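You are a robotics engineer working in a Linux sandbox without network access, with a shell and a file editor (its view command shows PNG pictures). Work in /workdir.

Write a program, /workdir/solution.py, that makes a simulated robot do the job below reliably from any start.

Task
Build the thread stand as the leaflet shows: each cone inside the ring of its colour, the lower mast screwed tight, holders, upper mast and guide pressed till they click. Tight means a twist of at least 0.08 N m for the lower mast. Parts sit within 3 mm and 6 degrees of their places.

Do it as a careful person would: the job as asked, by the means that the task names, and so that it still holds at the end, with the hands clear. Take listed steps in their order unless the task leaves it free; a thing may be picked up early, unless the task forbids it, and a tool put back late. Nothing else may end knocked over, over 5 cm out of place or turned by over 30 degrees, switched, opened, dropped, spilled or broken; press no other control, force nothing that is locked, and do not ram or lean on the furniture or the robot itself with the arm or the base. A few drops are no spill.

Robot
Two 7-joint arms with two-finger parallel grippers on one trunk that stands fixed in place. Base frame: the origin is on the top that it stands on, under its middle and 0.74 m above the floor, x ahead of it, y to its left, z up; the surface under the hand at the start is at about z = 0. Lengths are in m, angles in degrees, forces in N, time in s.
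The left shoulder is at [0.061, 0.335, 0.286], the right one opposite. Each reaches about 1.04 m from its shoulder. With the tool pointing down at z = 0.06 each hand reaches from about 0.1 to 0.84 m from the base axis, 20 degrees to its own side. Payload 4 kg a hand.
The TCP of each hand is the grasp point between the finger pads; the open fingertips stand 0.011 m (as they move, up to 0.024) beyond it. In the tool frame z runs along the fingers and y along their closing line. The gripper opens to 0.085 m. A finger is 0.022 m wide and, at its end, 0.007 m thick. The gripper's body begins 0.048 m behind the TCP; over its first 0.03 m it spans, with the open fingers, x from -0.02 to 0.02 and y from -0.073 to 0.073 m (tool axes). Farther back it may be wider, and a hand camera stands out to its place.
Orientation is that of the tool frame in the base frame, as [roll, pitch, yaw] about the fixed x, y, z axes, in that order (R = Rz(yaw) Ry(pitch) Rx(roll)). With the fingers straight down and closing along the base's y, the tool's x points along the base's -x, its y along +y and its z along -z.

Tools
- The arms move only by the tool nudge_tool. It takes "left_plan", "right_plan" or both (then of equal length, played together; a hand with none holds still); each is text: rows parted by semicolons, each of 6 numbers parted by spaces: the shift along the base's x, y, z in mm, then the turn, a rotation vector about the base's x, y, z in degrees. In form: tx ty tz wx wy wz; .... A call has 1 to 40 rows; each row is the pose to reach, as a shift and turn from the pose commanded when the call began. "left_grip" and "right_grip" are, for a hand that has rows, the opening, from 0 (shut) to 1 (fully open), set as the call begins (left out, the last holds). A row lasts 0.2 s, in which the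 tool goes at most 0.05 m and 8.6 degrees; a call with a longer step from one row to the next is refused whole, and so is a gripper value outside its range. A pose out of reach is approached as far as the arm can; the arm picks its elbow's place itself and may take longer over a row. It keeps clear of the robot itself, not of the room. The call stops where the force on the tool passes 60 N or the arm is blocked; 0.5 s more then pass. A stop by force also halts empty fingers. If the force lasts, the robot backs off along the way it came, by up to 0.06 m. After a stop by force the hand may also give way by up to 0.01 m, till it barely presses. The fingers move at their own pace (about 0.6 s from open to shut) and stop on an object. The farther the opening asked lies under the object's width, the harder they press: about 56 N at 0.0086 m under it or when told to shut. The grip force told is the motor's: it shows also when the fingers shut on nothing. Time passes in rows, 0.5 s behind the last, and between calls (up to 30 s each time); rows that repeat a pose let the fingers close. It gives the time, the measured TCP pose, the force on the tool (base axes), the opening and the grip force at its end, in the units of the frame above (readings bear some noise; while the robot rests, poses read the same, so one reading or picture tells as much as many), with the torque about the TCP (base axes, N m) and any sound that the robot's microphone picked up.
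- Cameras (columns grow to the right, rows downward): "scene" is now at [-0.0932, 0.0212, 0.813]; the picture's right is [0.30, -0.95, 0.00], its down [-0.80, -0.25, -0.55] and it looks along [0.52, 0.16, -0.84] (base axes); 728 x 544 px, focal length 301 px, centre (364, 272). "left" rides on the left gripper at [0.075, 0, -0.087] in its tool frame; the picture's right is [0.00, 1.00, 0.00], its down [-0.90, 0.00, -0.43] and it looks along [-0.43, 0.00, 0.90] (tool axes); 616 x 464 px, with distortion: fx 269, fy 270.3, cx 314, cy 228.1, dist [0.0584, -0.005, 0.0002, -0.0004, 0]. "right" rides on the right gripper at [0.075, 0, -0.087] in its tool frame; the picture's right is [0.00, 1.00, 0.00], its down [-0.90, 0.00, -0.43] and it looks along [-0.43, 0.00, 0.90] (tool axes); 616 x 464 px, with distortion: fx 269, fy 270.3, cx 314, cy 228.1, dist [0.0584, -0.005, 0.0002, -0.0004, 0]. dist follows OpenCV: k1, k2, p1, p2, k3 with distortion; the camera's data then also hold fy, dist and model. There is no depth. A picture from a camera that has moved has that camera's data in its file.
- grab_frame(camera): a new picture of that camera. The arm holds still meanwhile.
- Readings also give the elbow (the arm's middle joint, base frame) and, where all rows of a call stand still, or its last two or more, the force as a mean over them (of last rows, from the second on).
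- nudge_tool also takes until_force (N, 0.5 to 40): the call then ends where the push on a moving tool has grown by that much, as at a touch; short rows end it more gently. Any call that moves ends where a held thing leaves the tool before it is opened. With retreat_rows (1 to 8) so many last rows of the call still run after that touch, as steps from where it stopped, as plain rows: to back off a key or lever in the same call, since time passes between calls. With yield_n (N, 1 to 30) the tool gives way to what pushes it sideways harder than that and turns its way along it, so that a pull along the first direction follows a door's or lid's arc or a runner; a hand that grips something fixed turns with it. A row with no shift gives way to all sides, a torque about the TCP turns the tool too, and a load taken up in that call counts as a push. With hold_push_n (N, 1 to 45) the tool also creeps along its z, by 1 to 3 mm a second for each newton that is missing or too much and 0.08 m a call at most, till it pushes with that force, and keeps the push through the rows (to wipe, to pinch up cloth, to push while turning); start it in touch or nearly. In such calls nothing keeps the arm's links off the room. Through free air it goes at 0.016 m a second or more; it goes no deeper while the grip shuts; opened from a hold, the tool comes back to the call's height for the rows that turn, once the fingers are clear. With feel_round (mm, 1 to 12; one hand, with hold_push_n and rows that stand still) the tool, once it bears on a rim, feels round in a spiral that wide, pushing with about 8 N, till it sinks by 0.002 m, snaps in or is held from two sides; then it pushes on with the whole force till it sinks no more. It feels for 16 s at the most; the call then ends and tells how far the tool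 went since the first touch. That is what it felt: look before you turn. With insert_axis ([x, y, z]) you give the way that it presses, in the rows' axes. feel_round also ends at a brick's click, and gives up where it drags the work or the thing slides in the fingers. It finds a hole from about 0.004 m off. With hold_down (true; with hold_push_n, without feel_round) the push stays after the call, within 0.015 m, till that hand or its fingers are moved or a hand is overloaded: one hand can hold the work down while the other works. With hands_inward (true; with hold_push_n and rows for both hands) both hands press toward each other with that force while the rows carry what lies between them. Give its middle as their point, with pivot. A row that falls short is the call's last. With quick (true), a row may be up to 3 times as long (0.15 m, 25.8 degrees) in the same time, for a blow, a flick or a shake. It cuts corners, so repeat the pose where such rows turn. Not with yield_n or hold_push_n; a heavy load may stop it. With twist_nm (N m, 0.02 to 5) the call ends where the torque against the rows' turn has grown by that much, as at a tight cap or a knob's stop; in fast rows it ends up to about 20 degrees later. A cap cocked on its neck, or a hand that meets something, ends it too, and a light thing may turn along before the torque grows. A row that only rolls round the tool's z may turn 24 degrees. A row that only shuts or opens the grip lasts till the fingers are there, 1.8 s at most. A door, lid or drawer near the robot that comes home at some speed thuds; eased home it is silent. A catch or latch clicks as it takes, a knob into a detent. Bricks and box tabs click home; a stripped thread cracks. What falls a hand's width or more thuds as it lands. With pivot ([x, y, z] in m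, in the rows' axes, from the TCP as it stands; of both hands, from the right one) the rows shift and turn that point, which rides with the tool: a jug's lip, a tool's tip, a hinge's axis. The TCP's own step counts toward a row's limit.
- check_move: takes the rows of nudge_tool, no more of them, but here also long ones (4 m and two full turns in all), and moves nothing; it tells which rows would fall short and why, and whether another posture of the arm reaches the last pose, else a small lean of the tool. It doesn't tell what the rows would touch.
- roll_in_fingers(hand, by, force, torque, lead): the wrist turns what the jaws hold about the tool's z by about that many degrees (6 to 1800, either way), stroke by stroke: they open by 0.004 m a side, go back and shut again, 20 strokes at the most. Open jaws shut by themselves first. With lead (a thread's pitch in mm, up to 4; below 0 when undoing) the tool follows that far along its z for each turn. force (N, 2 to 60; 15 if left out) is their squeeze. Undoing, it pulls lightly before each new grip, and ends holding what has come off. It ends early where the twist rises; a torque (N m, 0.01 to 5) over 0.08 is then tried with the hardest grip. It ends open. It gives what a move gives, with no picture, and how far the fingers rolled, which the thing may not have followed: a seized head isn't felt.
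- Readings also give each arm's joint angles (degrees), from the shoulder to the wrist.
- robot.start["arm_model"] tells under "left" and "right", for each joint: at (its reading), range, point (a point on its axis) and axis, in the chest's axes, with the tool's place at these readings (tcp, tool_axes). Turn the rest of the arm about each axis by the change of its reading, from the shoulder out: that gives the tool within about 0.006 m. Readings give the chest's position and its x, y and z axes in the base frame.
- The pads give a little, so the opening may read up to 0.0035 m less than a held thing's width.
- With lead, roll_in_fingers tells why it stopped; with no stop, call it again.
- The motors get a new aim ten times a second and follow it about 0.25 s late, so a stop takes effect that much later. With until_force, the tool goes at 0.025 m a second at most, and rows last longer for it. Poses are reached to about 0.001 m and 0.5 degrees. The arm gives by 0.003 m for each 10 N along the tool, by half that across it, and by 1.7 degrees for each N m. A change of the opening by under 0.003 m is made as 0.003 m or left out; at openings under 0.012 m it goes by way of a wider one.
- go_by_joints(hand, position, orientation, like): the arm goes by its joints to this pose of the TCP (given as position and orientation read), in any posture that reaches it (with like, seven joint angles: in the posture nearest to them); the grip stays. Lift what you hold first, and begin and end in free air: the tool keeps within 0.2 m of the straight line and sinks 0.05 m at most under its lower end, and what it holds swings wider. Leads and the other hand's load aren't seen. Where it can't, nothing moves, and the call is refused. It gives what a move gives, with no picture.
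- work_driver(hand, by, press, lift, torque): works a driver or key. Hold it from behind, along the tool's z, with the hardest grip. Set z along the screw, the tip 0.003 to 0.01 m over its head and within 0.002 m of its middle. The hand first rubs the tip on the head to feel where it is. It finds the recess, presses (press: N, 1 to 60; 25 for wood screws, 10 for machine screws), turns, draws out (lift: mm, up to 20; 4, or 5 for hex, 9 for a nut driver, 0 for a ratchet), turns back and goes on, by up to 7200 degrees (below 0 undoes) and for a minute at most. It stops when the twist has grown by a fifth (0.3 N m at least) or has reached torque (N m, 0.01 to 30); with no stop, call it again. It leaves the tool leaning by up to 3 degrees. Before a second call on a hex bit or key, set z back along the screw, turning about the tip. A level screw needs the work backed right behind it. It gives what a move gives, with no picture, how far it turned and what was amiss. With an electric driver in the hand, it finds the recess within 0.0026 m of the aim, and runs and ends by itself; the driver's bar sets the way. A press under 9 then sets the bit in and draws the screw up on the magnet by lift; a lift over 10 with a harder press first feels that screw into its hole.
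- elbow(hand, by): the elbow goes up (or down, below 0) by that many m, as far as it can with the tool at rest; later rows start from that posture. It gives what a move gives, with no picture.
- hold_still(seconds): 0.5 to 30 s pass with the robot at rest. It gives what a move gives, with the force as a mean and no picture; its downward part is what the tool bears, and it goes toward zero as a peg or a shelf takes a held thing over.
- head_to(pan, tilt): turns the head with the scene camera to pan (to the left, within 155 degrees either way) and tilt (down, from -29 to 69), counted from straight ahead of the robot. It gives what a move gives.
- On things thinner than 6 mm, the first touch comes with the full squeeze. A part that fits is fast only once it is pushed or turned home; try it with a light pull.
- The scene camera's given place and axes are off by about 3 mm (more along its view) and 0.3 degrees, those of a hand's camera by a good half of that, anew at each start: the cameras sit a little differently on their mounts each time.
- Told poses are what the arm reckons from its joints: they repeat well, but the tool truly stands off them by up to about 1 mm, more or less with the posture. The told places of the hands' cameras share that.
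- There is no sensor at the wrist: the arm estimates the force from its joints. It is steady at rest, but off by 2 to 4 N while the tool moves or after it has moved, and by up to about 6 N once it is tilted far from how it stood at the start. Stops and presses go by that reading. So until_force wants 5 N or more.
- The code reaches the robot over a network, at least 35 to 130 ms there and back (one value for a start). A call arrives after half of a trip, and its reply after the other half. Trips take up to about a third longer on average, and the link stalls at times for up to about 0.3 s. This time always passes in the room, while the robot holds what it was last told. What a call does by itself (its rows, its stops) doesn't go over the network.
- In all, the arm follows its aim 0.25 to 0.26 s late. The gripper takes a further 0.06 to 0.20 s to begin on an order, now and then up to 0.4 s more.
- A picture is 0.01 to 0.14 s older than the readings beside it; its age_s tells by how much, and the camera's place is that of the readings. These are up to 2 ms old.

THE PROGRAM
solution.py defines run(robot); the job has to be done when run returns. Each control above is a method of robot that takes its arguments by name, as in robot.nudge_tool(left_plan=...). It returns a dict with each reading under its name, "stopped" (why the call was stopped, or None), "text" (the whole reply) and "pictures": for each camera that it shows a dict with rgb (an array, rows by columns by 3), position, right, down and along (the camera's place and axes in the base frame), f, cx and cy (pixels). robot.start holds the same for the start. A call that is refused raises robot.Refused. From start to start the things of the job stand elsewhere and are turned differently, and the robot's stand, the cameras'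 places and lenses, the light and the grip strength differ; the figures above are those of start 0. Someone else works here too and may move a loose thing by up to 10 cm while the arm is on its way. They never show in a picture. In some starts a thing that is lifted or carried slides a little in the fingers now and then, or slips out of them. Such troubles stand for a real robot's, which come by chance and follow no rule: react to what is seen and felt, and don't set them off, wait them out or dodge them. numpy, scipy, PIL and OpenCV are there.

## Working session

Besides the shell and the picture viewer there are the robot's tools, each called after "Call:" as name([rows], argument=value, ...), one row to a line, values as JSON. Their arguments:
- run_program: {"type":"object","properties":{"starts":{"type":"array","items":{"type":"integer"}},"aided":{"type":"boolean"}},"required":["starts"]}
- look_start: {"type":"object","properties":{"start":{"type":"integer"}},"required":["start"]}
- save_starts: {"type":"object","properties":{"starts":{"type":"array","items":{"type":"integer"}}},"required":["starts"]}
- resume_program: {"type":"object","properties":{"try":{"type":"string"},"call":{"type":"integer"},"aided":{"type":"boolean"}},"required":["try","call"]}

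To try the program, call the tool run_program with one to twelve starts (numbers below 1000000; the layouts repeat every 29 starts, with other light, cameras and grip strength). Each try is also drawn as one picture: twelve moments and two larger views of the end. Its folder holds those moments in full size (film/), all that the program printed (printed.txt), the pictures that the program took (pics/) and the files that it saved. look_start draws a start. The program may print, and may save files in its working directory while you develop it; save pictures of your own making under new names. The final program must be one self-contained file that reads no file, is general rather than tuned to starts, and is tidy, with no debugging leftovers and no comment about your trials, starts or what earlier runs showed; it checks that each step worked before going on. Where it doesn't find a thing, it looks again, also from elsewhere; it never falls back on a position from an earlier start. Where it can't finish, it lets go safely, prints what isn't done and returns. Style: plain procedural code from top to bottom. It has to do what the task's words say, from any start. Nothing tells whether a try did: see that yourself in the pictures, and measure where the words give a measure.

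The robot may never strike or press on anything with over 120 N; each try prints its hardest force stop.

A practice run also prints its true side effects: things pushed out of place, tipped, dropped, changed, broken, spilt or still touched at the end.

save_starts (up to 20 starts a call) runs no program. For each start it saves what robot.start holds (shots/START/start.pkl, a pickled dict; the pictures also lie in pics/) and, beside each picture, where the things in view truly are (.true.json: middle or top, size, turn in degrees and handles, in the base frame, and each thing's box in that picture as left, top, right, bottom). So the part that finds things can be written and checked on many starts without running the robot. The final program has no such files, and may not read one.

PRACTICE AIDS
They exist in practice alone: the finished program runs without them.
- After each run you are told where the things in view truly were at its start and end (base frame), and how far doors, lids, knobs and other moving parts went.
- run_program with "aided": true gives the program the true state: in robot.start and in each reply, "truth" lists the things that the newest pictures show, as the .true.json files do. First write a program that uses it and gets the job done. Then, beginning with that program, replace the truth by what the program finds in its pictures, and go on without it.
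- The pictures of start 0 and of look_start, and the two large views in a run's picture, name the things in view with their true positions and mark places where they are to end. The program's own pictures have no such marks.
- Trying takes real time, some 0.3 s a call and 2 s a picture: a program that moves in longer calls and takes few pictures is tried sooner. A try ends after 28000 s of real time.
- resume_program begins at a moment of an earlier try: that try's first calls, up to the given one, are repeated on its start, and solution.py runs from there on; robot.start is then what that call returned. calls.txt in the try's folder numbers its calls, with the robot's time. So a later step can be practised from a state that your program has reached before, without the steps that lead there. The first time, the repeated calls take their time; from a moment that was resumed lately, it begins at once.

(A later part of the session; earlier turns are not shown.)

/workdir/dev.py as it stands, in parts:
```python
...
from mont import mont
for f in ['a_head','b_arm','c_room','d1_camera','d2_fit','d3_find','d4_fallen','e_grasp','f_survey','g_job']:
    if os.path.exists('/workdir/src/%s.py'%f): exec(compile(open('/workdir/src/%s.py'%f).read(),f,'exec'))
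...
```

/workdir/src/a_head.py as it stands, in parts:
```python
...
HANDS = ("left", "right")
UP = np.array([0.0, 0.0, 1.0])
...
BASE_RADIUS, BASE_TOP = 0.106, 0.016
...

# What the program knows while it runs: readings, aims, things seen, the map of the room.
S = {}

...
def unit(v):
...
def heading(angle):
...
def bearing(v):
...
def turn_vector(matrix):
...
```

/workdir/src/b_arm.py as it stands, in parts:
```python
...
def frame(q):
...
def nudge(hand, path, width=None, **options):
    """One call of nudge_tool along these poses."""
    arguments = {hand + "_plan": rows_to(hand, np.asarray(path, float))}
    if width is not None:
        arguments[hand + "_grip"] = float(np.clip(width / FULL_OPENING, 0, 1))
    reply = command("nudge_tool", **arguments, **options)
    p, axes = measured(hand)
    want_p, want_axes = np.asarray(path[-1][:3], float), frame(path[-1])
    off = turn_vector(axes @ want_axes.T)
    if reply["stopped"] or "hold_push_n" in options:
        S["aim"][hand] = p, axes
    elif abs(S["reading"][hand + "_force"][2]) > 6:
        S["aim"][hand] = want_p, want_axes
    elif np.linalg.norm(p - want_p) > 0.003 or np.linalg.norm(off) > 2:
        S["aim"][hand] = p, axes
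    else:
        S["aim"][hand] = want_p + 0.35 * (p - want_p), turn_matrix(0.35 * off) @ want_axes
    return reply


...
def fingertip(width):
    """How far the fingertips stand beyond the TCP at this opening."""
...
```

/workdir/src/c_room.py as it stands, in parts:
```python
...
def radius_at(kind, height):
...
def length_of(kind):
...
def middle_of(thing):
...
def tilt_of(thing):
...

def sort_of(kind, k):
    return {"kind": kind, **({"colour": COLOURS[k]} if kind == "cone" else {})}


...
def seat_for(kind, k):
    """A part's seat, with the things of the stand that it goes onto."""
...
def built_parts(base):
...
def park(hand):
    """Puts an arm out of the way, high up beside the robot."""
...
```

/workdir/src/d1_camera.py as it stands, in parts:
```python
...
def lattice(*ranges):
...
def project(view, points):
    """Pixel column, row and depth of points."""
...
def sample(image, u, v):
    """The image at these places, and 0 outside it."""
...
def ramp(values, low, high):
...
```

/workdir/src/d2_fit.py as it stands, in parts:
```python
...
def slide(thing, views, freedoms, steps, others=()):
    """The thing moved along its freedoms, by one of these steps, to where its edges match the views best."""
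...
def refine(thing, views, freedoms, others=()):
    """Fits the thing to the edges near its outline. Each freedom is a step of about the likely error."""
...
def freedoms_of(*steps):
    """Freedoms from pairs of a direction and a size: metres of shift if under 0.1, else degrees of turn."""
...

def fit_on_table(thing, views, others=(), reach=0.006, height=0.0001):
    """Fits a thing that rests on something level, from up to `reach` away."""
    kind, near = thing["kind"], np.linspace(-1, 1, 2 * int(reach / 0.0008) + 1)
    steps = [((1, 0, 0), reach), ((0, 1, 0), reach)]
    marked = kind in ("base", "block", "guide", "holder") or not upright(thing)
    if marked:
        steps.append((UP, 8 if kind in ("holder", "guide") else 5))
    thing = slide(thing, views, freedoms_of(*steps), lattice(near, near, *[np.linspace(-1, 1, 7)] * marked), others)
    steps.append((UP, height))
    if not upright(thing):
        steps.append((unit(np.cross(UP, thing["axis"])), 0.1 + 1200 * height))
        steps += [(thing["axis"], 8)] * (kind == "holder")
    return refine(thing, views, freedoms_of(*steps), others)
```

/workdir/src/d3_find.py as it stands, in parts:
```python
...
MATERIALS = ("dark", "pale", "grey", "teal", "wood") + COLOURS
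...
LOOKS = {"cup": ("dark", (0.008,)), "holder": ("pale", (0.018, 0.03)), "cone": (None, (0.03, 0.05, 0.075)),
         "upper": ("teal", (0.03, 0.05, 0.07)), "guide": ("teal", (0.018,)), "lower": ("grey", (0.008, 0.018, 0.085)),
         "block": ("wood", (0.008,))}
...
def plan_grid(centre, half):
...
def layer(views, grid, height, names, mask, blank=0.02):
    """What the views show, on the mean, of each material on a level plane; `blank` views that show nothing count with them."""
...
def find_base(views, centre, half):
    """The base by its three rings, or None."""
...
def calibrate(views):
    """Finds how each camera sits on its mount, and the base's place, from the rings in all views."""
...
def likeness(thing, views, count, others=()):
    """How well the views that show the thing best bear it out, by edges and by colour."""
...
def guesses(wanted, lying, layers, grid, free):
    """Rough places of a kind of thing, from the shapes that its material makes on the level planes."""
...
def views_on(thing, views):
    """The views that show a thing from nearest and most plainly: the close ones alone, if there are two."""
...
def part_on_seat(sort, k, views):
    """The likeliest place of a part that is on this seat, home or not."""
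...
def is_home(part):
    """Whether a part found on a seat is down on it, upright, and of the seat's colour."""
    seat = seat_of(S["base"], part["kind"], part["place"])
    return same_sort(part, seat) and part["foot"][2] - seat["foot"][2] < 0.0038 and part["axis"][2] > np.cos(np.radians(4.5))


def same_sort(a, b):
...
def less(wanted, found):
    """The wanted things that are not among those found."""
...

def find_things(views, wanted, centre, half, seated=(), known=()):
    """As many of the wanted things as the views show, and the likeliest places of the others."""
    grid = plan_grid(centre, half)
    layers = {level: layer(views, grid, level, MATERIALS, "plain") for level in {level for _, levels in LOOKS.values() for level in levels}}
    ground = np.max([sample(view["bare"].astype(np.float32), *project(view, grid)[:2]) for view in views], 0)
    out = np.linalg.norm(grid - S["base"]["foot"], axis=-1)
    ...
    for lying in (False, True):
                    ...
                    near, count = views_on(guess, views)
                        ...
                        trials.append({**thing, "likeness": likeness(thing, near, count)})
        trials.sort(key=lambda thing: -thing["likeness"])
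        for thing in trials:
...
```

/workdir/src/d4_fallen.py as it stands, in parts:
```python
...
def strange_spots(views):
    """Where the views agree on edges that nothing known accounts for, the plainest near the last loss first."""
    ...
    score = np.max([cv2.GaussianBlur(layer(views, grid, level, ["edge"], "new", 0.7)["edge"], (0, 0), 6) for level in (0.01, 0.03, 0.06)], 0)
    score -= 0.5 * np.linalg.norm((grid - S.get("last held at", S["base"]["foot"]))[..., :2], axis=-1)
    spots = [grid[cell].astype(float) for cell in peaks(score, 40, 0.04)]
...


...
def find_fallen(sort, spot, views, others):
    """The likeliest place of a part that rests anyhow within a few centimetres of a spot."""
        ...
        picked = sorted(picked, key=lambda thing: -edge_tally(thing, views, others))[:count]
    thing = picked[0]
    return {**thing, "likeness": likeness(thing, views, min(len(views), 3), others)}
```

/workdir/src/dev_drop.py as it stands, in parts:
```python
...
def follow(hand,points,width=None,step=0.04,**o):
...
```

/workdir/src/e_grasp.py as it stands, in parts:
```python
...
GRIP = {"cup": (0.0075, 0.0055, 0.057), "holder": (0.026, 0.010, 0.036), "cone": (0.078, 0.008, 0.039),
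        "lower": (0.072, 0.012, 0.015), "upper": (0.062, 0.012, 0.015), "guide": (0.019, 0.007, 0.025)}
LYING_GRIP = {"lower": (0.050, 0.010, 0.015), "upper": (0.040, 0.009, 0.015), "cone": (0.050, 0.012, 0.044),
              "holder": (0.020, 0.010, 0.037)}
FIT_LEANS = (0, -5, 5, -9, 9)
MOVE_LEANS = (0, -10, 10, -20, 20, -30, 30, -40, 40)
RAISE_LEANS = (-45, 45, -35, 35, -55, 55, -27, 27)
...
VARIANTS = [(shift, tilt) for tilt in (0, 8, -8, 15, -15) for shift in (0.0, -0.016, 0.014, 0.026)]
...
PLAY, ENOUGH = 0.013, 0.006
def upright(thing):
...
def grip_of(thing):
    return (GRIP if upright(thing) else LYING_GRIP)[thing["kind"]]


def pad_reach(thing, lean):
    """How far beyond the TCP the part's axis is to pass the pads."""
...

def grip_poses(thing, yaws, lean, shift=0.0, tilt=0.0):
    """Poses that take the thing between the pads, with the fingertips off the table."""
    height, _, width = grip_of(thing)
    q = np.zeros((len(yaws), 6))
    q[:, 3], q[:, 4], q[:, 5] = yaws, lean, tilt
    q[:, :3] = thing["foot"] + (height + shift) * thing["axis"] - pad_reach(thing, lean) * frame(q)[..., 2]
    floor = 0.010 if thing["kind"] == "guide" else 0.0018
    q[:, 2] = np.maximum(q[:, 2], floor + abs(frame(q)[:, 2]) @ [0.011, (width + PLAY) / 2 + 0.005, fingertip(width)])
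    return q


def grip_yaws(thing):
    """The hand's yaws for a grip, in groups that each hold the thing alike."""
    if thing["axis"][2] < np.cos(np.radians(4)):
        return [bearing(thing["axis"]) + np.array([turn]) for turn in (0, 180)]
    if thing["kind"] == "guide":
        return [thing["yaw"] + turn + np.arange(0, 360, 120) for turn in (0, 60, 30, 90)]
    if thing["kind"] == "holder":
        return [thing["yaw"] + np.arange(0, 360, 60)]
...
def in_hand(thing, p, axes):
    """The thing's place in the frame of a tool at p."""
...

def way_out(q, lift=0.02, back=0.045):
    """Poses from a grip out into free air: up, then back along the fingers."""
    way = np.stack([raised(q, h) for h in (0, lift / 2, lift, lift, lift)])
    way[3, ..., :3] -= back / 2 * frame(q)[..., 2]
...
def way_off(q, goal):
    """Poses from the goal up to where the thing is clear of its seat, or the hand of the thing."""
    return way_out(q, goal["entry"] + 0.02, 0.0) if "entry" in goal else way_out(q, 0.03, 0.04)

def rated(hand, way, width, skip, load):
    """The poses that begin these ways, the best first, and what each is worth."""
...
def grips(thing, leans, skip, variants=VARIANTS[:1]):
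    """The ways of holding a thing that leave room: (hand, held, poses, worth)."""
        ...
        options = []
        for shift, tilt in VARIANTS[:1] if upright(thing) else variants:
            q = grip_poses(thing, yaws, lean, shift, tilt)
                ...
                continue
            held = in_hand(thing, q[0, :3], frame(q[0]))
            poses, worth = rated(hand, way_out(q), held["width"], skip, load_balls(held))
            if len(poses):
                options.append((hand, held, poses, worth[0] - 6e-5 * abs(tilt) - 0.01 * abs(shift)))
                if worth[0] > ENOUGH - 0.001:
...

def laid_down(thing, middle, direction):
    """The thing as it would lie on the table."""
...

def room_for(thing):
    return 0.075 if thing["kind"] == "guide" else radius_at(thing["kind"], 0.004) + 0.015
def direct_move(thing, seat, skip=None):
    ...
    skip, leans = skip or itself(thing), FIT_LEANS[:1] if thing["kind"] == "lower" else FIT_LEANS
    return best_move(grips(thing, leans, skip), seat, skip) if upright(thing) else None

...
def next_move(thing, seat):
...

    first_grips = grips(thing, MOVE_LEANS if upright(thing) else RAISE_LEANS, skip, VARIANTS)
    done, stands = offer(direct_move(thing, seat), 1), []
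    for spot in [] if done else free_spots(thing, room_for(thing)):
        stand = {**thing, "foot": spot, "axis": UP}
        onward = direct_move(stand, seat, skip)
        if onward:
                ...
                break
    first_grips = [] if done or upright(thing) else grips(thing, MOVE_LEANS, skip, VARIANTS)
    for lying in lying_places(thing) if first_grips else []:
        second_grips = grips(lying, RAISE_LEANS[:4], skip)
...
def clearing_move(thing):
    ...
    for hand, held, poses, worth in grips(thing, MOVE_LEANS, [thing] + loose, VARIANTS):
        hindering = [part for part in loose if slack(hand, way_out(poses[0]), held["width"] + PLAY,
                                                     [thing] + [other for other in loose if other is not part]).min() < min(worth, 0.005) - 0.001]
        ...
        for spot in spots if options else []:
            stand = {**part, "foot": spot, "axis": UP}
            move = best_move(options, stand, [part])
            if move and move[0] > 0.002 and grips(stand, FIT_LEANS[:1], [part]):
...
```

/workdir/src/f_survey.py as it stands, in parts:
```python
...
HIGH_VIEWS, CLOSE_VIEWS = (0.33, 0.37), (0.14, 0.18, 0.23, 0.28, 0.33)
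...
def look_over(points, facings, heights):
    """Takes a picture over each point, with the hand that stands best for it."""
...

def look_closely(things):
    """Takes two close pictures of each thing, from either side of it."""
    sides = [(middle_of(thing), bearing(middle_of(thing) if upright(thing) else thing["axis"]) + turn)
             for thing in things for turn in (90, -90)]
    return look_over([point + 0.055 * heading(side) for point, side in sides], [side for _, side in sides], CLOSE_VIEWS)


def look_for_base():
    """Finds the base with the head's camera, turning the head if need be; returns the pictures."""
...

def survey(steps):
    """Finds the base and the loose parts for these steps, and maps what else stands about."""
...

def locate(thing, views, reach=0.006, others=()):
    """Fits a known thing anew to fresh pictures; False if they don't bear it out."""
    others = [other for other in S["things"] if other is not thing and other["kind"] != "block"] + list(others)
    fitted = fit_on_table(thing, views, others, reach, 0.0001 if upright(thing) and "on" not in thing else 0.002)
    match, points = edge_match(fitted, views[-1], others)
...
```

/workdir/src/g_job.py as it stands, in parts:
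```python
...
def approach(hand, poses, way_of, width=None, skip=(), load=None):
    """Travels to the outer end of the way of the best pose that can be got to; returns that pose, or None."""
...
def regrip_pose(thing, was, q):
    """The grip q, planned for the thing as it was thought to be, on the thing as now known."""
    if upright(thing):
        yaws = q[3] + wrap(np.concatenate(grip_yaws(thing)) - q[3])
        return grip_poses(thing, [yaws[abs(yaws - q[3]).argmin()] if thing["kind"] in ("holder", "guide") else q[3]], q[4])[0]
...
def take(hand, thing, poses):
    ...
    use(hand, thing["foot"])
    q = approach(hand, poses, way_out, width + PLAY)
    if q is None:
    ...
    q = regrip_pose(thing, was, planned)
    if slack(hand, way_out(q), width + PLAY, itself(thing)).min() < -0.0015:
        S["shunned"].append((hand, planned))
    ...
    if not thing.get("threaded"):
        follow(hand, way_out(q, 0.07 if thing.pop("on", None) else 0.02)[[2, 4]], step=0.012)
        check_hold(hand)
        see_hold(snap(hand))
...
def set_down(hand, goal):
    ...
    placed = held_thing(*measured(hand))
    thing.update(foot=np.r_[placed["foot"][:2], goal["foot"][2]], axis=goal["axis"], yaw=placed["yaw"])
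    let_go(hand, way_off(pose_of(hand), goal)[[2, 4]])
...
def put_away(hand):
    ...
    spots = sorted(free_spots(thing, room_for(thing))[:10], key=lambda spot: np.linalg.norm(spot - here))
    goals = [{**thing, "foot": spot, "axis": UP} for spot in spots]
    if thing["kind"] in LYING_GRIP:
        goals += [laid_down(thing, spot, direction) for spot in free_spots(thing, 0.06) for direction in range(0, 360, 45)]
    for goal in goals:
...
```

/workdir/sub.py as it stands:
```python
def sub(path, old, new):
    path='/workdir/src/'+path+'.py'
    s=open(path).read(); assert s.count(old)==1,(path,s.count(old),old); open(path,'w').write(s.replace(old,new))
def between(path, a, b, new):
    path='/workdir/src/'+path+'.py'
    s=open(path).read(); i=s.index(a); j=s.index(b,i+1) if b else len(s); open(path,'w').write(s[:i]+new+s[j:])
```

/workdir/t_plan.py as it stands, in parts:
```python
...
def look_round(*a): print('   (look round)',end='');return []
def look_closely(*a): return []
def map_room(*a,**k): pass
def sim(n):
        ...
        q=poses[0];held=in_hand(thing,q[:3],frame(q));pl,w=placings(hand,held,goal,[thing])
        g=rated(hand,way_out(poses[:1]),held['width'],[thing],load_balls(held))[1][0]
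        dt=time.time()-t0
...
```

```bash
cd /workdir; cat > q.py <<'E'
from sub import *
# fitting: tilt is free only for what is askew
between('d2_fit','def fit_on_table',None,'''def fit_on_table(thing, views, others=(), reach=0.006, height=0.0001):
    """Fits a thing that rests as it did, from up to `reach` away."""
    kind, near = thing["kind"], np.linspace(-1, 1, 2 * int(reach / 0.0008) + 1)
    steps = [((1, 0, 0), reach), ((0, 1, 0), reach)]
    marked = kind in ("base", "block", "guide", "holder") or not upright(thing)
    if marked:
        steps.append((UP, 8 if kind in ("holder", "guide") else 5))
    thing = slide(thing, views, freedoms_of(*steps), lattice(near, near, *[np.linspace(-1, 1, 7)] * marked), others)
    steps.append((UP, height if upright(thing) else 0.0006))
    if thing.get("askew"):
        steps.append((np.cross(UP, heading(bearing(thing["axis"]))), 1))
    return refine(thing, views, freedoms_of(*steps), others)
''')
sub('f_survey','''0.0001 if upright(thing) and "on" not in thing else 0.002)''','''0.002 if "on" in thing else 0.0001)''')
between('d3_find','def find_things','        trials.sort(key=lambda thing: -thing["likeness"])','''def sorts_among(things):
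    return list({(thing["kind"], thing.get("colour")): thing for thing in things}.values())


def tried(guess, views):
    """A guess fitted to the views that show it best, with its likeness."""
    near, count = views_on(guess, views)
    thing = fit_on_table(guess, near[:4], reach=0.008 if guess["kind"] == "cone" else 0.005) if near else guess
    return {**thing, "likeness": likeness(thing, near, count)}


def find_things(views, wanted, known, trials):
    """As many of the wanted things as the views show, and the likeliest places of the others.
    Some are known already, and some places have been tried."""
    grid = plan_grid(S["base"]["foot"], 0.6)
    layers = {level: layer(views, grid, level, MATERIALS, "plain") for level in {level for _, levels in LOOKS.values() for level in levels}}
    ground = np.max([sample(view["bare"].astype(np.float32), *project(view, grid)[:2]) for view in views], 0)
    out = np.linalg.norm(grid - S["base"]["foot"], axis=-1)
    free = ramp(cv2.blur(np.maximum(ground, out < BASE_RADIUS).astype(np.float32), (41, 41)), 0.15, 0.5) * (out > 0.02)
    found, missing, trials, built = list(known), less(wanted, known), list(trials), built_parts(S["base"])
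    for lying in (False, True):
        for sort in sorts_among(missing):
            for lies in (False, True) if sort["kind"] == "lower" and not lying else (lying,):
                for guess in guesses(sort, lies, layers, grid, free) if not lies or sort["kind"] in LYING_GRIP else []:
                    trials.append(tried({**guess, "foot": guess["foot"] + floor_under(middle_of(guess)) * UP}, views))
''')
sub('c_room','''def sort_of(kind, k):''','''def floor_under(point, margin=0.0):
    """The height of what is under a point: the base or the table."""
    return BASE_TOP * (np.linalg.norm((point - S["base"]["foot"])[:2]) < BASE_RADIUS + margin)


def sort_of(kind, k):''')
sub('d4_fallen','''    thing = picked[0]
    return {**thing, "likeness": likeness(thing, views, min(len(views), 3), others)}''','''    thing = {**picked[0], "likeness": likeness(picked[0], views, 3, others) - 0.03}
    return {**thing, "askew": True} if tilt_of(thing) > TRUE_TO else {**thing, "axis": UP}''')
sub('d4_fallen','''S.get("last held at", S["base"]["foot"])''','''S.get("held last at", S["base"]["foot"])''')
sub('b_arm' if 0 else 'b_arm','''    off = turn_vector(axes @ want_axes.T)
''','''    off = turn_vector(axes @ want_axes.T)
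    if S["held"]:
        S["held last at"] = p
''')
sub('d3_find','''part["axis"][2] > np.cos(np.radians(4.5))''','''tilt_of(part) < TRUE_TO''')
sub('a_head','''
# What the program knows''','''# A part that tilts by less than this many degrees stands true.
TRUE_TO = 4.5

# What the program knows''')
between('f_survey','def look_closely','def look_for_base','''def look_closely(things):
    """Takes close pictures of each thing from four sides."""
    sides = [(middle_of(thing), bearing(middle_of(thing) if upright(thing) else thing["axis"]) + turn)
             for thing in things for turn in (45, 135, 225, 315)]
    return look_over([point + 0.05 * heading(side) for point, side in sides], [side for _, side in sides], CLOSE_VIEWS)


''')
between('f_survey','def survey','def locate(thing','''def is_plain(thing, earlier):
    """Whether a thing that was found needs no closer look: it shows well, and stands on the table where it stood."""
    stayed = not earlier or any(same_sort(thing, was) and np.linalg.norm(thing["foot"] - was["foot"]) < 0.01 for was in earlier)
    return thing["likeness"] > 0.5 and (thing["kind"] == "block" or stayed and tilt_of(thing) < TRUE_TO and not floor_under(thing["foot"]))


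def survey(steps):
    """Finds the base and the loose parts for these steps, and maps what else stands about."""
    wanted = [{"kind": "block"}] + [sort_of(*step) for step in steps]
    kind, places = steps[0][0], [k for kind, k in steps if kind == steps[0][0]]
    earlier = [thing for thing in S["things"] if "place" not in thing and thing["kind"] != "base"]
    for hand in HANDS:
        park(hand)
    views = look_for_base()
    centre = S["base"]["foot"]
    views += look_over([centre], [bearing(centre)], HIGH_VIEWS) + look_round(centre, 0.33, 6)
    S["base"] = find_base(views, centre, 0.15) or S["base"]
    calibrate(views)
    inspected, known, fallen, rings = [], [], [], [(0.18, 5), (0.52, 10)]
    for rounds_left in range(6, -1, -1):
        stand = [S["base"]] + built_parts(S["base"])
        S["things"] = list(stand)
        seated = [part_on_seat(sort_of(kind, j), k, views_on(seat_for(kind, k), views)[0][:3] or views[:1])
                  for k in places for j in (places if kind == "cone" else [k])]
        found, doubts = find_things(views, wanted, known, seated + fallen + [tried(thing, views) for thing in earlier])
        S["things"] += found
        map_room(views, anew=True)
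        known = [thing for thing in found if is_plain(thing, earlier)]
        S["stood"] = S["stood"] or [thing["foot"] for thing in stand + known + S["leaflets"]]
        missing = sorts_among([sort for sort in less(wanted, found) if sort["kind"] != "block"])
        unsure = []
        for thing in [thing for thing in found if not is_plain(thing, earlier)] + (strange_spots(views)[:2] if missing else []) + doubts[:2]:
            if rounds_left and all(np.linalg.norm((middle_of(thing) - point)[:2]) > 0.035 for point in inspected):
                inspected.append(middle_of(thing))
                unsure.append(thing)
        if unsure:
            views += look_closely(unsure)
            for thing in unsure:
                for sort in missing if thing["kind"] == "spot" else [sort for sort in sorts_among(wanted[1:]) if same_sort(sort, thing)]:
                    fallen.append(find_fallen(sort, middle_of(thing), views_on(thing, views)[0][:4], stand + known))
        elif rings and missing and rounds_left:
            views += look_round(centre, *rings.pop(0))
        else:
            break


''')
# grips
sub('e_grasp','''    return (GRIP if upright(thing) else LYING_GRIP)[thing["kind"]]''','''    return GRIP[thing["kind"]] if upright(thing) else {**GRIP, **LYING_GRIP}[thing["kind"]]''')
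between('e_grasp','def grip_poses','    if thing["kind"] == "guide":\n        return [thing["yaw"]','''def grip_poses(thing, yaws, lean, shift=0.0, tilt=0.0):
    """Poses that take the thing between the pads, with the fingertips off the floor and off a guide's arms."""
    height, _, width = grip_of(thing)
    point, q = thing["foot"] + (height + shift) * thing["axis"], np.zeros((len(yaws), 6))
    q[:, 3], q[:, 4], q[:, 5] = yaws, lean, tilt
    q[:, :3] = point - pad_reach(thing, lean) * frame(q)[..., 2]
    floors = [(UP, floor_under(point) + 0.0018)] + [(thing["axis"], thing["foot"] @ thing["axis"] + 0.010)] * (thing["kind"] == "guide")
    for up, level in floors:
        least = level + abs(up @ frame(q)) @ [0.011, (width + PLAY) / 2 + 0.005, fingertip(width)]
        q[:, :3] += np.maximum(least - q[:, :3] @ up, 0)[:, None] * up
    return q


def grip_yaws(thing):
    """The hand's yaws for a grip, in groups that each hold the thing alike."""
    if TRUE_TO < tilt_of(thing) < 180 - 2 * TRUE_TO:
        return [bearing(thing["axis"]) + np.array([turn]) for turn in (0, 180)]
''')
sub('e_grasp','''def way_out(q, lift=0.02, back=0.045):
    """Poses from a grip out into free air: up, then back along the fingers."""
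''','''def way_out(q, thing):
    """Poses from a grip on a thing out into free air; one that rests on or against others is lifted well up."""
    return way_up(q, 0.06 if thing.get("askew") or floor_under(middle_of(thing)) else 0.02, 0.045)


def way_up(q, lift, back):
    """Poses that lead up, then back along the fingers."""
''')
sub('e_grasp','''way_out(q, goal["entry"] + 0.02, 0.0) if "entry" in goal else way_out(q, 0.03, 0.04)''','''way_up(q, goal["entry"] + 0.02, 0.0) if "entry" in goal else way_up(q, 0.03, 0.04)''')
sub('e_grasp','''VARIANTS[:1] if upright(thing) else variants:''','''VARIANTS[:1] if upright(thing) or thing["kind"] not in LYING_GRIP else variants:''')
sub('e_grasp','''            held = in_hand(thing, q[0, :3], frame(q[0]))
            poses, worth = rated(hand, way_out(q), ''','''            held = in_hand(thing, q[0, :3], frame(q[0]))
            if thing["kind"] == "guide" and held["axis"][2] > -0.75:
                continue
            poses, worth = rated(hand, way_out(q, thing), ''')
between('e_grasp','def laid_down','def room_for','''def stood_up(thing, foot):
    return {**thing, "foot": foot, "axis": UP, "askew": False}


def laid_down(thing, middle, direction):
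    """The thing as it would lie on the table; a cup, as it must be let go to fall onto its foot."""
    kind = thing["kind"]
    axis = unit(heading(direction) - LYING_SLOPE[kind] * UP)
    foot = (middle - 0.5 * length_of(kind) * axis) * [1, 1, 0] + radius_at(kind, 0.004) * UP
    return {**thing, "foot": foot, "axis": axis, "yaw": direction + 90.0, "askew": False}


''')
sub('e_grasp','''FIT_LEANS = ''','''LYING_SLOPE = {"lower": 0.047, "upper": 0.0, "cone": 0.09, "holder": 0.14, "cup": -0.36}
FIT_LEANS = ''')
sub('e_grasp','''seat, skip) if upright(thing) else None''','''seat, skip) if tilt_of(thing) < TRUE_TO else None''')
sub('e_grasp','''    first_grips = grips(thing, MOVE_LEANS if upright(thing) else RAISE_LEANS, skip, VARIANTS)
''','''    leans = MOVE_LEANS + RAISE_LEANS if thing.get("askew") else MOVE_LEANS if upright(thing) else RAISE_LEANS
    first_grips = grips(thing, leans, skip, VARIANTS)
''')
sub('e_grasp','''        stand = {**thing, "foot": spot, "axis": UP}
''','''        stand = stood_up(thing, spot)
''')
sub('e_grasp','''    first_grips = [] if done or upright(thing) else grips(thing, MOVE_LEANS, skip, VARIANTS)
''','''    if done or upright(thing) or thing["kind"] not in LYING_SLOPE:
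        first_grips = []
    elif not thing.get("askew"):
        first_grips = grips(thing, MOVE_LEANS, skip, VARIANTS)
''')
sub('e_grasp','''way_out(poses[0]), held''','''way_out(poses[0], thing), held''')
sub('e_grasp','''            stand = {**part, "foot": spot, "axis": UP}
''','''            stand = stood_up(part, spot)
''')
s=open('src/g_job.py').read().replace('way_out(q)','way_out(q, thing)').replace('approach(hand, poses, way_out, width + PLAY)','approach(hand, poses, lambda q: way_out(q, thing), width + PLAY)')
open('src/g_job.py','w').write(s)
sub('g_job','''        follow(hand, way_out(q, 0.07 if thing.pop("on", None) else 0.02)[[2, 4]], step=0.012)
''','''        follow(hand, way_out(q, thing)[[2, 4]], step=0.012)
        thing.pop("on", None)
        thing.pop("place", None)
''')
sub('g_job','''    if upright(thing):
        yaws = q[3]''','''    if upright(thing) or tilt_of(thing) > 150:
        yaws = q[3]''')
sub('g_job','''axis=goal["axis"], yaw=placed["yaw"])''','''axis=goal["axis"], yaw=placed["yaw"], askew=False)''')
sub('g_job','''[{**thing, "foot": spot, "axis": UP} for spot in spots]''','''[stood_up(thing, spot) for spot in spots]''')
sub('g_job','''    if thing["kind"] in LYING_GRIP:
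        goals''','''    if thing["kind"] in LYING_SLOPE:
        goals''')
E
python3 q.py; grep -n "way_out\|way_up" src/[a-g]*.py | cut -c1-140; sed -i 's/way_out(poses\[:1\])/way_out(poses[:1],thing)/; s/S\[.base.\]=S\[.things.\]\[0\]$/S["base"]=S["things"][0];S["stood"]=[t["foot"] for t in S["things"]+S["leaflets"]]/' t_plan.py; cat t_find.py | head -40
```

```text
src/dev_mech.py:14:        way=way_out(q)
src/dev_mech.py:23:        th['foot'][:2]=c[:2];q=grip_poses(th,[q[3]],q[4])[0];way=way_out(q)
src/dev_mech.py:24:    q[3]=pose_of(hand)[3]+wrap(q[3]-pose_of(hand)[3]);way=way_out(q)
src/e_grasp.py:101:def way_out(q, thing):
src/e_grasp.py:103:    return way_up(q, 0.06 if thing.get("askew") or floor_under(middle_of(thing)) else 0.02, 0.045)
src/e_grasp.py:106:def way_up(q, lift, back):
src/e_grasp.py:116:    return way_up(q, goal["entry"] + 0.02, 0.0) if "entry" in goal else way_up(q, 0.03, 0.04)
src/e_grasp.py:155:            poses, worth = rated(hand, way_out(q, thing), held["width"], skip, load_balls(held))
src/e_grasp.py:275:        hindering = [part for part in loose if slack(hand, way_out(poses[0], thing), held["width"] + PLAY,
src/g_job.py:59:    q = approach(hand, poses, lambda q: way_out(q, thing), width + PLAY)
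src/g_job.py:70:    if slack(hand, way_out(q, thing), width + PLAY, itself(thing)).min() < -0.0015:
src/g_job.py:73:    reply = follow(hand, way_out(q, thing)[[4, 2]], step=0.012)
src/g_job.py:77:            follow(hand, way_out(q, thing)[[4]], step=0.012)
src/g_job.py:80:        reply = follow(hand, way_out(q, thing)[[2, 0]], step=0.004, until_force=8)
src/g_job.py:82:        follow(hand, way_out(q, thing)[[2, 4]], step=0.012)
src/g_job.py:88:        let_go(hand, way_out(q, thing)[[2, 4]])
src/g_job.py:92:        follow(hand, way_out(q, thing)[[2, 4]], step=0.012)
exec(open('dev.py').read())
WANT=[{'kind':k} for k in ['block','lower','upper','guide']+['cup']*3+['holder']*3]+[{'kind':'cone','colour':c} for c in COLOURS]
NAMES={'cup':'cone cup','holder':'cone holder','lower':'lower mast','upper':'upper mast','guide':'thread guide','cone':'thread cone','base':'stand base','block':'peg block'}
def err(t,tr):
    c=[x for x in tr if (t.get('colour','')+' '+NAMES[t['kind']]).strip() in x['name']]
    m=t['foot']+t['axis']*length_of(t['kind'])/2
    if t['kind']=='guide': c=[{**x,'centre':np.array(x['centre'])-0.015*heading(x['yaw']-90)} for x in c]
    n=2 if t['kind'] in('base','block') else 3
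    return 1000*min([np.linalg.norm((m-x['centre'])[:n]) for x in c]+[9])
def go(run,show=False):
    start=int(run.split('start')[-1]);reset(start)
    log=json.load(open(run+'/truth.json'));tr={}
    tr=[x for l in log[1:] for x in l if 'size' in x]
    t0=time.time();views=[load_view(p) for p in pics(run)]
    b=find_base(views[:1],(0.35,0),0.6)
    b=S['base']=find_base(views,b['foot'] if b else (0.35,0),0.15 if b else 0.6)
    calibrate(views)
    found,doubts=find_things(views,WANT,b['foot'],0.6)
    S['things']=[b]+found;map_room(views,True)
    share={}
    for t in found:
        sh=[body_share(t,v,v['bare']) for v in views]
        if max(sh)>0.3 and t['kind'] not in('block',): share[t['kind']]=(round(sh[0],2),round(max(sh[1:]),2))
    print(run[5:],len(found),'%.0fs'%(time.time()-t0),end='')
    L=[x for x in tr if 'leaflet' in x['name']]
    for l in S['leaflets']:
        x=min(L,key=lambda x:np.linalg.norm(l['foot'][:2]-x['centre'][:2]));d=l['foot']-x['centre']
        print('     %s %.2f along %.0f across %.0f yaw %.1f'%(x['name'][:5],l['likeness'],1000*d@heading(x['yaw']),1000*d@heading(x['yaw']+90),wrap(l['yaw']-x['yaw'])),end='')
    print()
    pickle.dump({k:S[k] for k in ('things','room','ground','mount','seen','leaflets')},open('tmp/world_%d.pkl'%start,'wb'))
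    return views
if __name__=='__main__':
    for r in sys.argv[1:]: go(r)
```

```bash
cd /workdir && ls && ls src && wc -l src/* && cat build.sh && ./build.sh dev_log && python3 -c "import solution" && wc solution.py
```

```text
__pycache__
build.sh
cam.py
dev.py
lib0.py
main0.py
meas.py
meas2.py
mont.py
pics
q.py
runs
shots
solution.py
src
start0
sub.py
survey.py
t_case.py
t_diag.py
t_fall.py
t_find.py
t_hold.py
t_plan.py
t_plot.py
t_route.py
t_table.py
tmp
a_head.py
b_arm.py
c_room.py
d1_camera.py
d2_fit.py
d3_find.py
d4_fallen.py
dev_drop.py
dev_log.py
dev_mech.py
dev_survey.py
dev_truth.py
e_grasp.py
f_survey.py
g_job.py
    73 src/a_head.py
   177 src/b_arm.py
   327 src/c_room.py
   148 src/d1_camera.py
   198 src/d2_fit.py
   302 src/d3_find.py
   102 src/d4_fallen.py
    49 src/dev_drop.py
    68 src/dev_log.py
    98 src/dev_mech.py
    15 src/dev_survey.py
    22 src/dev_truth.py
   287 src/e_grasp.py
   155 src/f_survey.py
   387 src/g_job.py
  2408 total
#!/bin/bash
cd /workdir/src && cat a_head.py b_arm.py c_room.py d1_camera.py d2_fit.py d3_find.py d4_fallen.py e_grasp.py f_survey.py g_job.py > ../solution.py
for f in "$@"; do cat $f.py >> ../solution.py; done
cd .. && python3 -m py_compile solution.py && wc -l solution.py
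2224 solution.py
  2224  14143 112972 solution.py
```

```bash
cd /workdir && cat src/a_head.py src/b_arm.py
```

```text
"""Builds the three-cone thread stand: lower mast, cups, holders, cones, upper mast, guide."""
import itertools

import cv2
import numpy as np
from scipy import ndimage
from scipy.optimize import least_squares
from scipy.spatial.transform import Rotation

HANDS = ("left", "right")
UP = np.array([0.0, 0.0, 1.0])
FULL_OPENING = 0.085

# The kit, in metres. A profile lists (radius, height) along a part's axis from its foot.
BASE_RADIUS, BASE_TOP = 0.106, 0.016
RING_CIRCLE, RING_OUTER, RING_INNER = 0.060, 0.0388, 0.0314
SPINDLE_TOP, STUD_TOP = 0.068, 0.028
ARM_HEIGHT = 0.005
COLOURS = ("red", "blue", "yellow")
PROFILE = {
    "cup": [(0.0287, 0.0), (0.0287, 0.012)],
    "holder": [(0.0205, 0.0), (0.0195, 0.003), (0.0157, 0.0345), (0.0115, 0.040)],
    "cone": [(0.0249, 0.0), (0.0259, 0.009), (0.0186, 0.0808), (0.0132, 0.0868), (0.0116, 0.0994)],
    "lower": [(0.012, 0.0), (0.012, 0.0156), (0.0075, 0.0156), (0.0075, 0.0845), (0.004, 0.0845), (0.004, 0.0972), (0.0025, 0.0987)],
    "upper": [(0.0074, 0.0), (0.0074, 0.0742), (0.004, 0.0742), (0.004, 0.0842), (0.0027, 0.0858)],
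    "guide": [(0.0125, 0.0), (0.0125, 0.0224)],
}
BORE = {"cup": [(0.0264, 0.012), (0.0264, 0.0034), (0.0033, 0.0034), (0.0033, 0.0)],
        "holder": [(0.0032, 0.040), (0.0032, 0.0)], "cone": [(0.0094, 0.0994), (0.0215, 0.0)]}
BLOCK_SIZE = np.array([0.100, 0.040, 0.012])
# A leaflet on its easel as prisms (half length, corners across and up): plate, board, the part with the struts.
EASEL = ((0.21, ((-0.0965, -0.01), (0.0965, -0.01), (0.0965, 0.003), (-0.0965, 0.003))),
         (0.21, ((-0.0965, 0.0), (-0.090, 0.0), (0.058, 0.262), (0.053, 0.265))),
         (0.135, ((-0.090, 0.0), (0.092, 0.0), (0.025, 0.21))))
# The height of a fitted part's foot, and how far above that the part first meets what it goes onto.
SEAT = {"lower": (0.016, 0.012), "cup": (0.016, 0.051), "holder": (0.0195, 0.048), "cone": (0.020, 0.047),
        "upper": (0.101, 0.014), "guide": (0.176, 0.011)}
# A part that tilts by less than this many degrees stands true.
TRUE_TO = 4.5

# What the program knows while it runs: readings, aims, things seen, the map of the room.
S = {}


class Trouble(Exception):
    """A step did not work."""


def unit(v):
    v = np.asarray(v, float)
    return v / (np.linalg.norm(v, axis=-1, keepdims=True) + 1e-12)


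def wrap(angle, period=360.0):
    return (angle + period / 2) % period - period / 2


def heading(angle):
    a = np.radians(angle)
    return np.stack([np.cos(a), np.sin(a), 0 * a], -1)


def bearing(v):
    return np.degrees(np.arctan2(v[..., 1], v[..., 0]))


def turn_matrix(vector):
    return Rotation.from_rotvec(vector, degrees=True).as_matrix()


def turn_vector(matrix):
    return Rotation.from_matrix(matrix).as_rotvec(degrees=True)


# ---------------------------------------------------------------- the arms
# A pose is (x, y, z, yaw, lean, tilt): the TCP, the bearing of the camera's side of the hand, the lean
# about the closing line (positive: the wrist goes to the camera's side) and the closing line's own tilt.

def frame(q):
    angles = np.radians(np.asarray(q, float)[..., 3:])
    (cy, cl, ct), (sy, sl, st) = np.moveaxis(np.cos(angles), -1, 0), np.moveaxis(np.sin(angles), -1, 0)
    ahead, up = np.stack([cy, sy, 0 * cy], -1), np.stack([sy * st, -cy * st, ct], -1)
    cl, sl = cl[..., None], sl[..., None]
    return np.stack([cl * ahead - sl * up, np.stack([sy * ct, -cy * ct, -st], -1), -sl * ahead - cl * up], -1)


def measured(hand):
    reading = S["reading"]
    axes = Rotation.from_euler("xyz", reading[hand + "_orientation"], degrees=True).as_matrix()
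    return np.array(reading[hand + "_position"], float), axes


def pose_of(hand):
    p, axes = measured(hand)
    return np.array([*p, bearing(axes[:, 1]) + 90, *np.degrees([np.arctan2(-axes[2, 0], -axes[2, 2]), -np.arcsin(axes[2, 1])])])


def opening(hand):
    return float(S["reading"][hand + "_gripper_width"])


def command(control, hand=None, **arguments):
    """Calls a control of the robot and keeps its readings; the hand's aim starts anew from them."""
    reply = getattr(S["robot"], control)(**arguments, **({"hand": hand} if hand else {}))
    S["reading"] = {**S["reading"], **reply}
    S["sounds"] += str(reply.get("heard") or "")
    if hand:
        S["aim"][hand] = measured(hand)
    return reply


def rows_to(hand, path):
    """The poses of a path as rows of shift and turn from the hand's aim."""
    p, axes = S["aim"][hand]
    turns = turn_vector(frame(path) @ axes.T)
    for k in range(1, len(turns)):
        other = turns[k] - 360 * unit(turns[k])
        if np.linalg.norm(other - turns[k - 1]) < np.linalg.norm(turns[k] - turns[k - 1]):
            turns[k] = other
    return ";".join(" ".join("%.2f" % v for v in row) for row in np.hstack([1000 * (path[:, :3] - p), turns]))


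def subdivide(points, step, turn):
    out = [np.asarray(points[0], float)[None]]
    for a, b in zip(points[:-1], points[1:]):
        d = np.asarray(b, float) - a
        n = int(max(1, np.ceil(np.linalg.norm(d[:3]) / step), np.ceil(np.linalg.norm(d[3:]) / turn)))
        out.append(a + np.linspace(0, 1, n + 1)[1:, None] * d)
    return np.vstack(out)


def nudge(hand, path, width=None, **options):
    """One call of nudge_tool along these poses."""
    arguments = {hand + "_plan": rows_to(hand, np.asarray(path, float))}
    if width is not None:
        arguments[hand + "_grip"] = float(np.clip(width / FULL_OPENING, 0, 1))
    reply = command("nudge_tool", **arguments, **options)
    p, axes = measured(hand)
    want_p, want_axes = np.asarray(path[-1][:3], float), frame(path[-1])
    off = turn_vector(axes @ want_axes.T)
    if S["held"]:
        S["held last at"] = p
    if reply["stopped"] or "hold_push_n" in options:
        S["aim"][hand] = p, axes
    elif abs(S["reading"][hand + "_force"][2]) > 6:
        S["aim"][hand] = want_p, want_axes
    elif np.linalg.norm(p - want_p) > 0.003 or np.linalg.norm(off) > 2:
        S["aim"][hand] = p, axes
    else:
        S["aim"][hand] = want_p + 0.35 * (p - want_p), turn_matrix(0.35 * off) @ want_axes
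    return reply


def follow(hand, points, width=None, step=0.04, **options):
    """Moves through the given poses; returns the last reply, which tells of a stop."""
    here = pose_of(hand)
    here[3] = points[0][3] + wrap(here[3] - points[0][3])
    path = subdivide([here] + list(points), step, 7.4)[1:]
    for piece in np.array_split(path, int(np.ceil(len(path) / 38))):
        reply = nudge(hand, piece, width, **options)
        if reply["stopped"]:
            break
    return reply


def stay(hand, **options):
    """A call of nudge_tool whose rows stand still."""
    return command("nudge_tool", **{hand + "_plan": ";".join(["0 0 0 0 0 0"] * 4)}, **options)


def set_opening(hand, width):
    stay(hand, **{hand + "_grip": float(np.clip(width / FULL_OPENING, 0, 1))})


def raised(q, by):
    return np.asarray(q, float) + [0, 0, by, 0, 0, 0]


def in_reach(hand, points):
    """Asks the robot whether it can go through these poses from where it is."""
    here = pose_of(hand)
    here[3] = points[0][3] + wrap(here[3] - points[0][3])
    path = subdivide([here] + list(points), 0.25, 30)[1:]
    try:
        return "short" not in S["robot"].check_move(**{hand + "_plan": rows_to(hand, path[:40])})["text"]
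    except S["robot"].Refused:
        return False


def read_arm_model(start):
    S["arm"] = {}
    chest, axes = np.array(start["chest position"]), np.array(start["chest axes"]).T
    for hand in HANDS:
        model = start["arm_model"][hand]
        points = np.array(model["point"]) @ axes.T + chest
        tcp = axes @ model["tcp"] + chest
        S["arm"][hand] = {"shoulder": np.array([points[0, 0], points[0, 1], points[1, 2]]),
                          "swing sign": np.sign(model["axis"][0][2]),
                          "roll sign": -np.sign(np.dot(model["axis"][6], model["tool_axes"][2])),
                          "links": [np.linalg.norm(a - b) for a, b in
                                    ((points[3], points[1]), (points[5], points[3]), (tcp, points[5]))]}


def posture(hand, q):
    """Elbow, wrist, roll angle and the least angle left to a joint's end, with the elbow at its highest.
    A move that is under way may go a little nearer to those ends than a plan may."""
    arm, axes = S["arm"][hand], frame(q)
    upper, fore, tool = arm["links"]
    wrist = q[..., :3] - tool * axes[..., 2]
    span = wrist - arm["shoulder"]
    length = np.linalg.norm(span, axis=-1)
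    fold = (length ** 2 - upper ** 2 - fore ** 2) / (2 * upper * fore)
    bend = np.degrees(np.arccos(np.clip(fold, -1, 1))) - 200 * np.maximum(fold - 1, 0)
    rise = np.arccos(np.clip((upper ** 2 + length ** 2 - fore ** 2) / (2 * upper * length), -1, 1))[..., None]
    across = unit(np.cross(UP, span))
    elbow = arm["shoulder"] + upper * (np.cos(rise) * unit(span) + np.sin(rise) * np.cross(unit(span), across))
    forearm = unit(wrist - elbow)
    hinge = unit(np.cross(forearm, axes[..., 2]))
    pitch = np.degrees(np.arccos(np.clip((forearm * axes[..., 2]).sum(-1), -1, 1)))
    twist = np.degrees(np.arccos(np.clip((hinge * across).sum(-1), -1, 1)))
    roll = np.degrees(np.arctan2((hinge * axes[..., 0]).sum(-1), -(hinge * axes[..., 1]).sum(-1)))
    spare = np.minimum.reduce([4 * (143.5 - bend), bend - 14, 114 - pitch, 2 * (pitch - 9), 125 - twist,
                               165 - abs(bearing(span)), 200 * (np.hypot(span[..., 0], span[..., 1]) - 0.14)])
    return elbow, wrist, roll, spare + (6 if S["held"] else 0)


def fingertip(width):
    """How far the fingertips stand beyond the TCP at this opening."""
    return 0.024 - 0.051 * (1 - np.sqrt(1 - ((width / 2 - 0.0045) / 0.057) ** 2))


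def hand_balls(width):
    """The hand as balls (x, y, z, radius, wanted gap) in the tool frame; the first 16 are the pads."""
    tip, half = fingertip(width), width / 2
    balls = [(x, side * (half + 0.005 + 0.0007 * k), tip - 0.0055 - 0.010 * k, 0.0057, 0.001)
             for side in (-1, 1) for x in (-0.0055, 0.0055) for k in range(4)]
    knee = np.array([0.052 + 0.14 * width, -0.062 - 0.22 * width])
    for side in (-1, 1):
        for x in (-0.007, 0.007):
            balls.append((x, side * (half + 0.009), tip - 0.048, 0.012, 0.004))
            for t in (0.0, 0.5, 1.0):
                y, z = (1 - t) * np.array([half + 0.019, tip - 0.051]) + t * knee
                balls.append((x, side * y, z, 0.013, 0.004))
        balls += [(0, side * 0.02, -0.068, 0.022, 0.004), (0, side * 0.028, -0.09, 0.024, 0.006),
                  (0.052, side * 0.028, -0.155, 0.027, 0.008)]
    balls += [(0, 0, -0.068, 0.022, 0.004), (0, 0, -0.125, 0.044, 0.006), (-0.044, 0, -0.096, 0.019, 0.005),
              (-0.044, 0, -0.110, 0.019, 0.005), (0.081, 0, -0.097, 0.021, 0.005), (0.052, 0, -0.113, 0.012, 0.005)]
    balls += [(0, 0, -h, 0.04, 0.008) for h in (0.165, 0.2, 0.235)] + [(0, 0, -h, 0.05, 0.01) for h in (0.27, 0.31)]
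    return np.array(balls)
```

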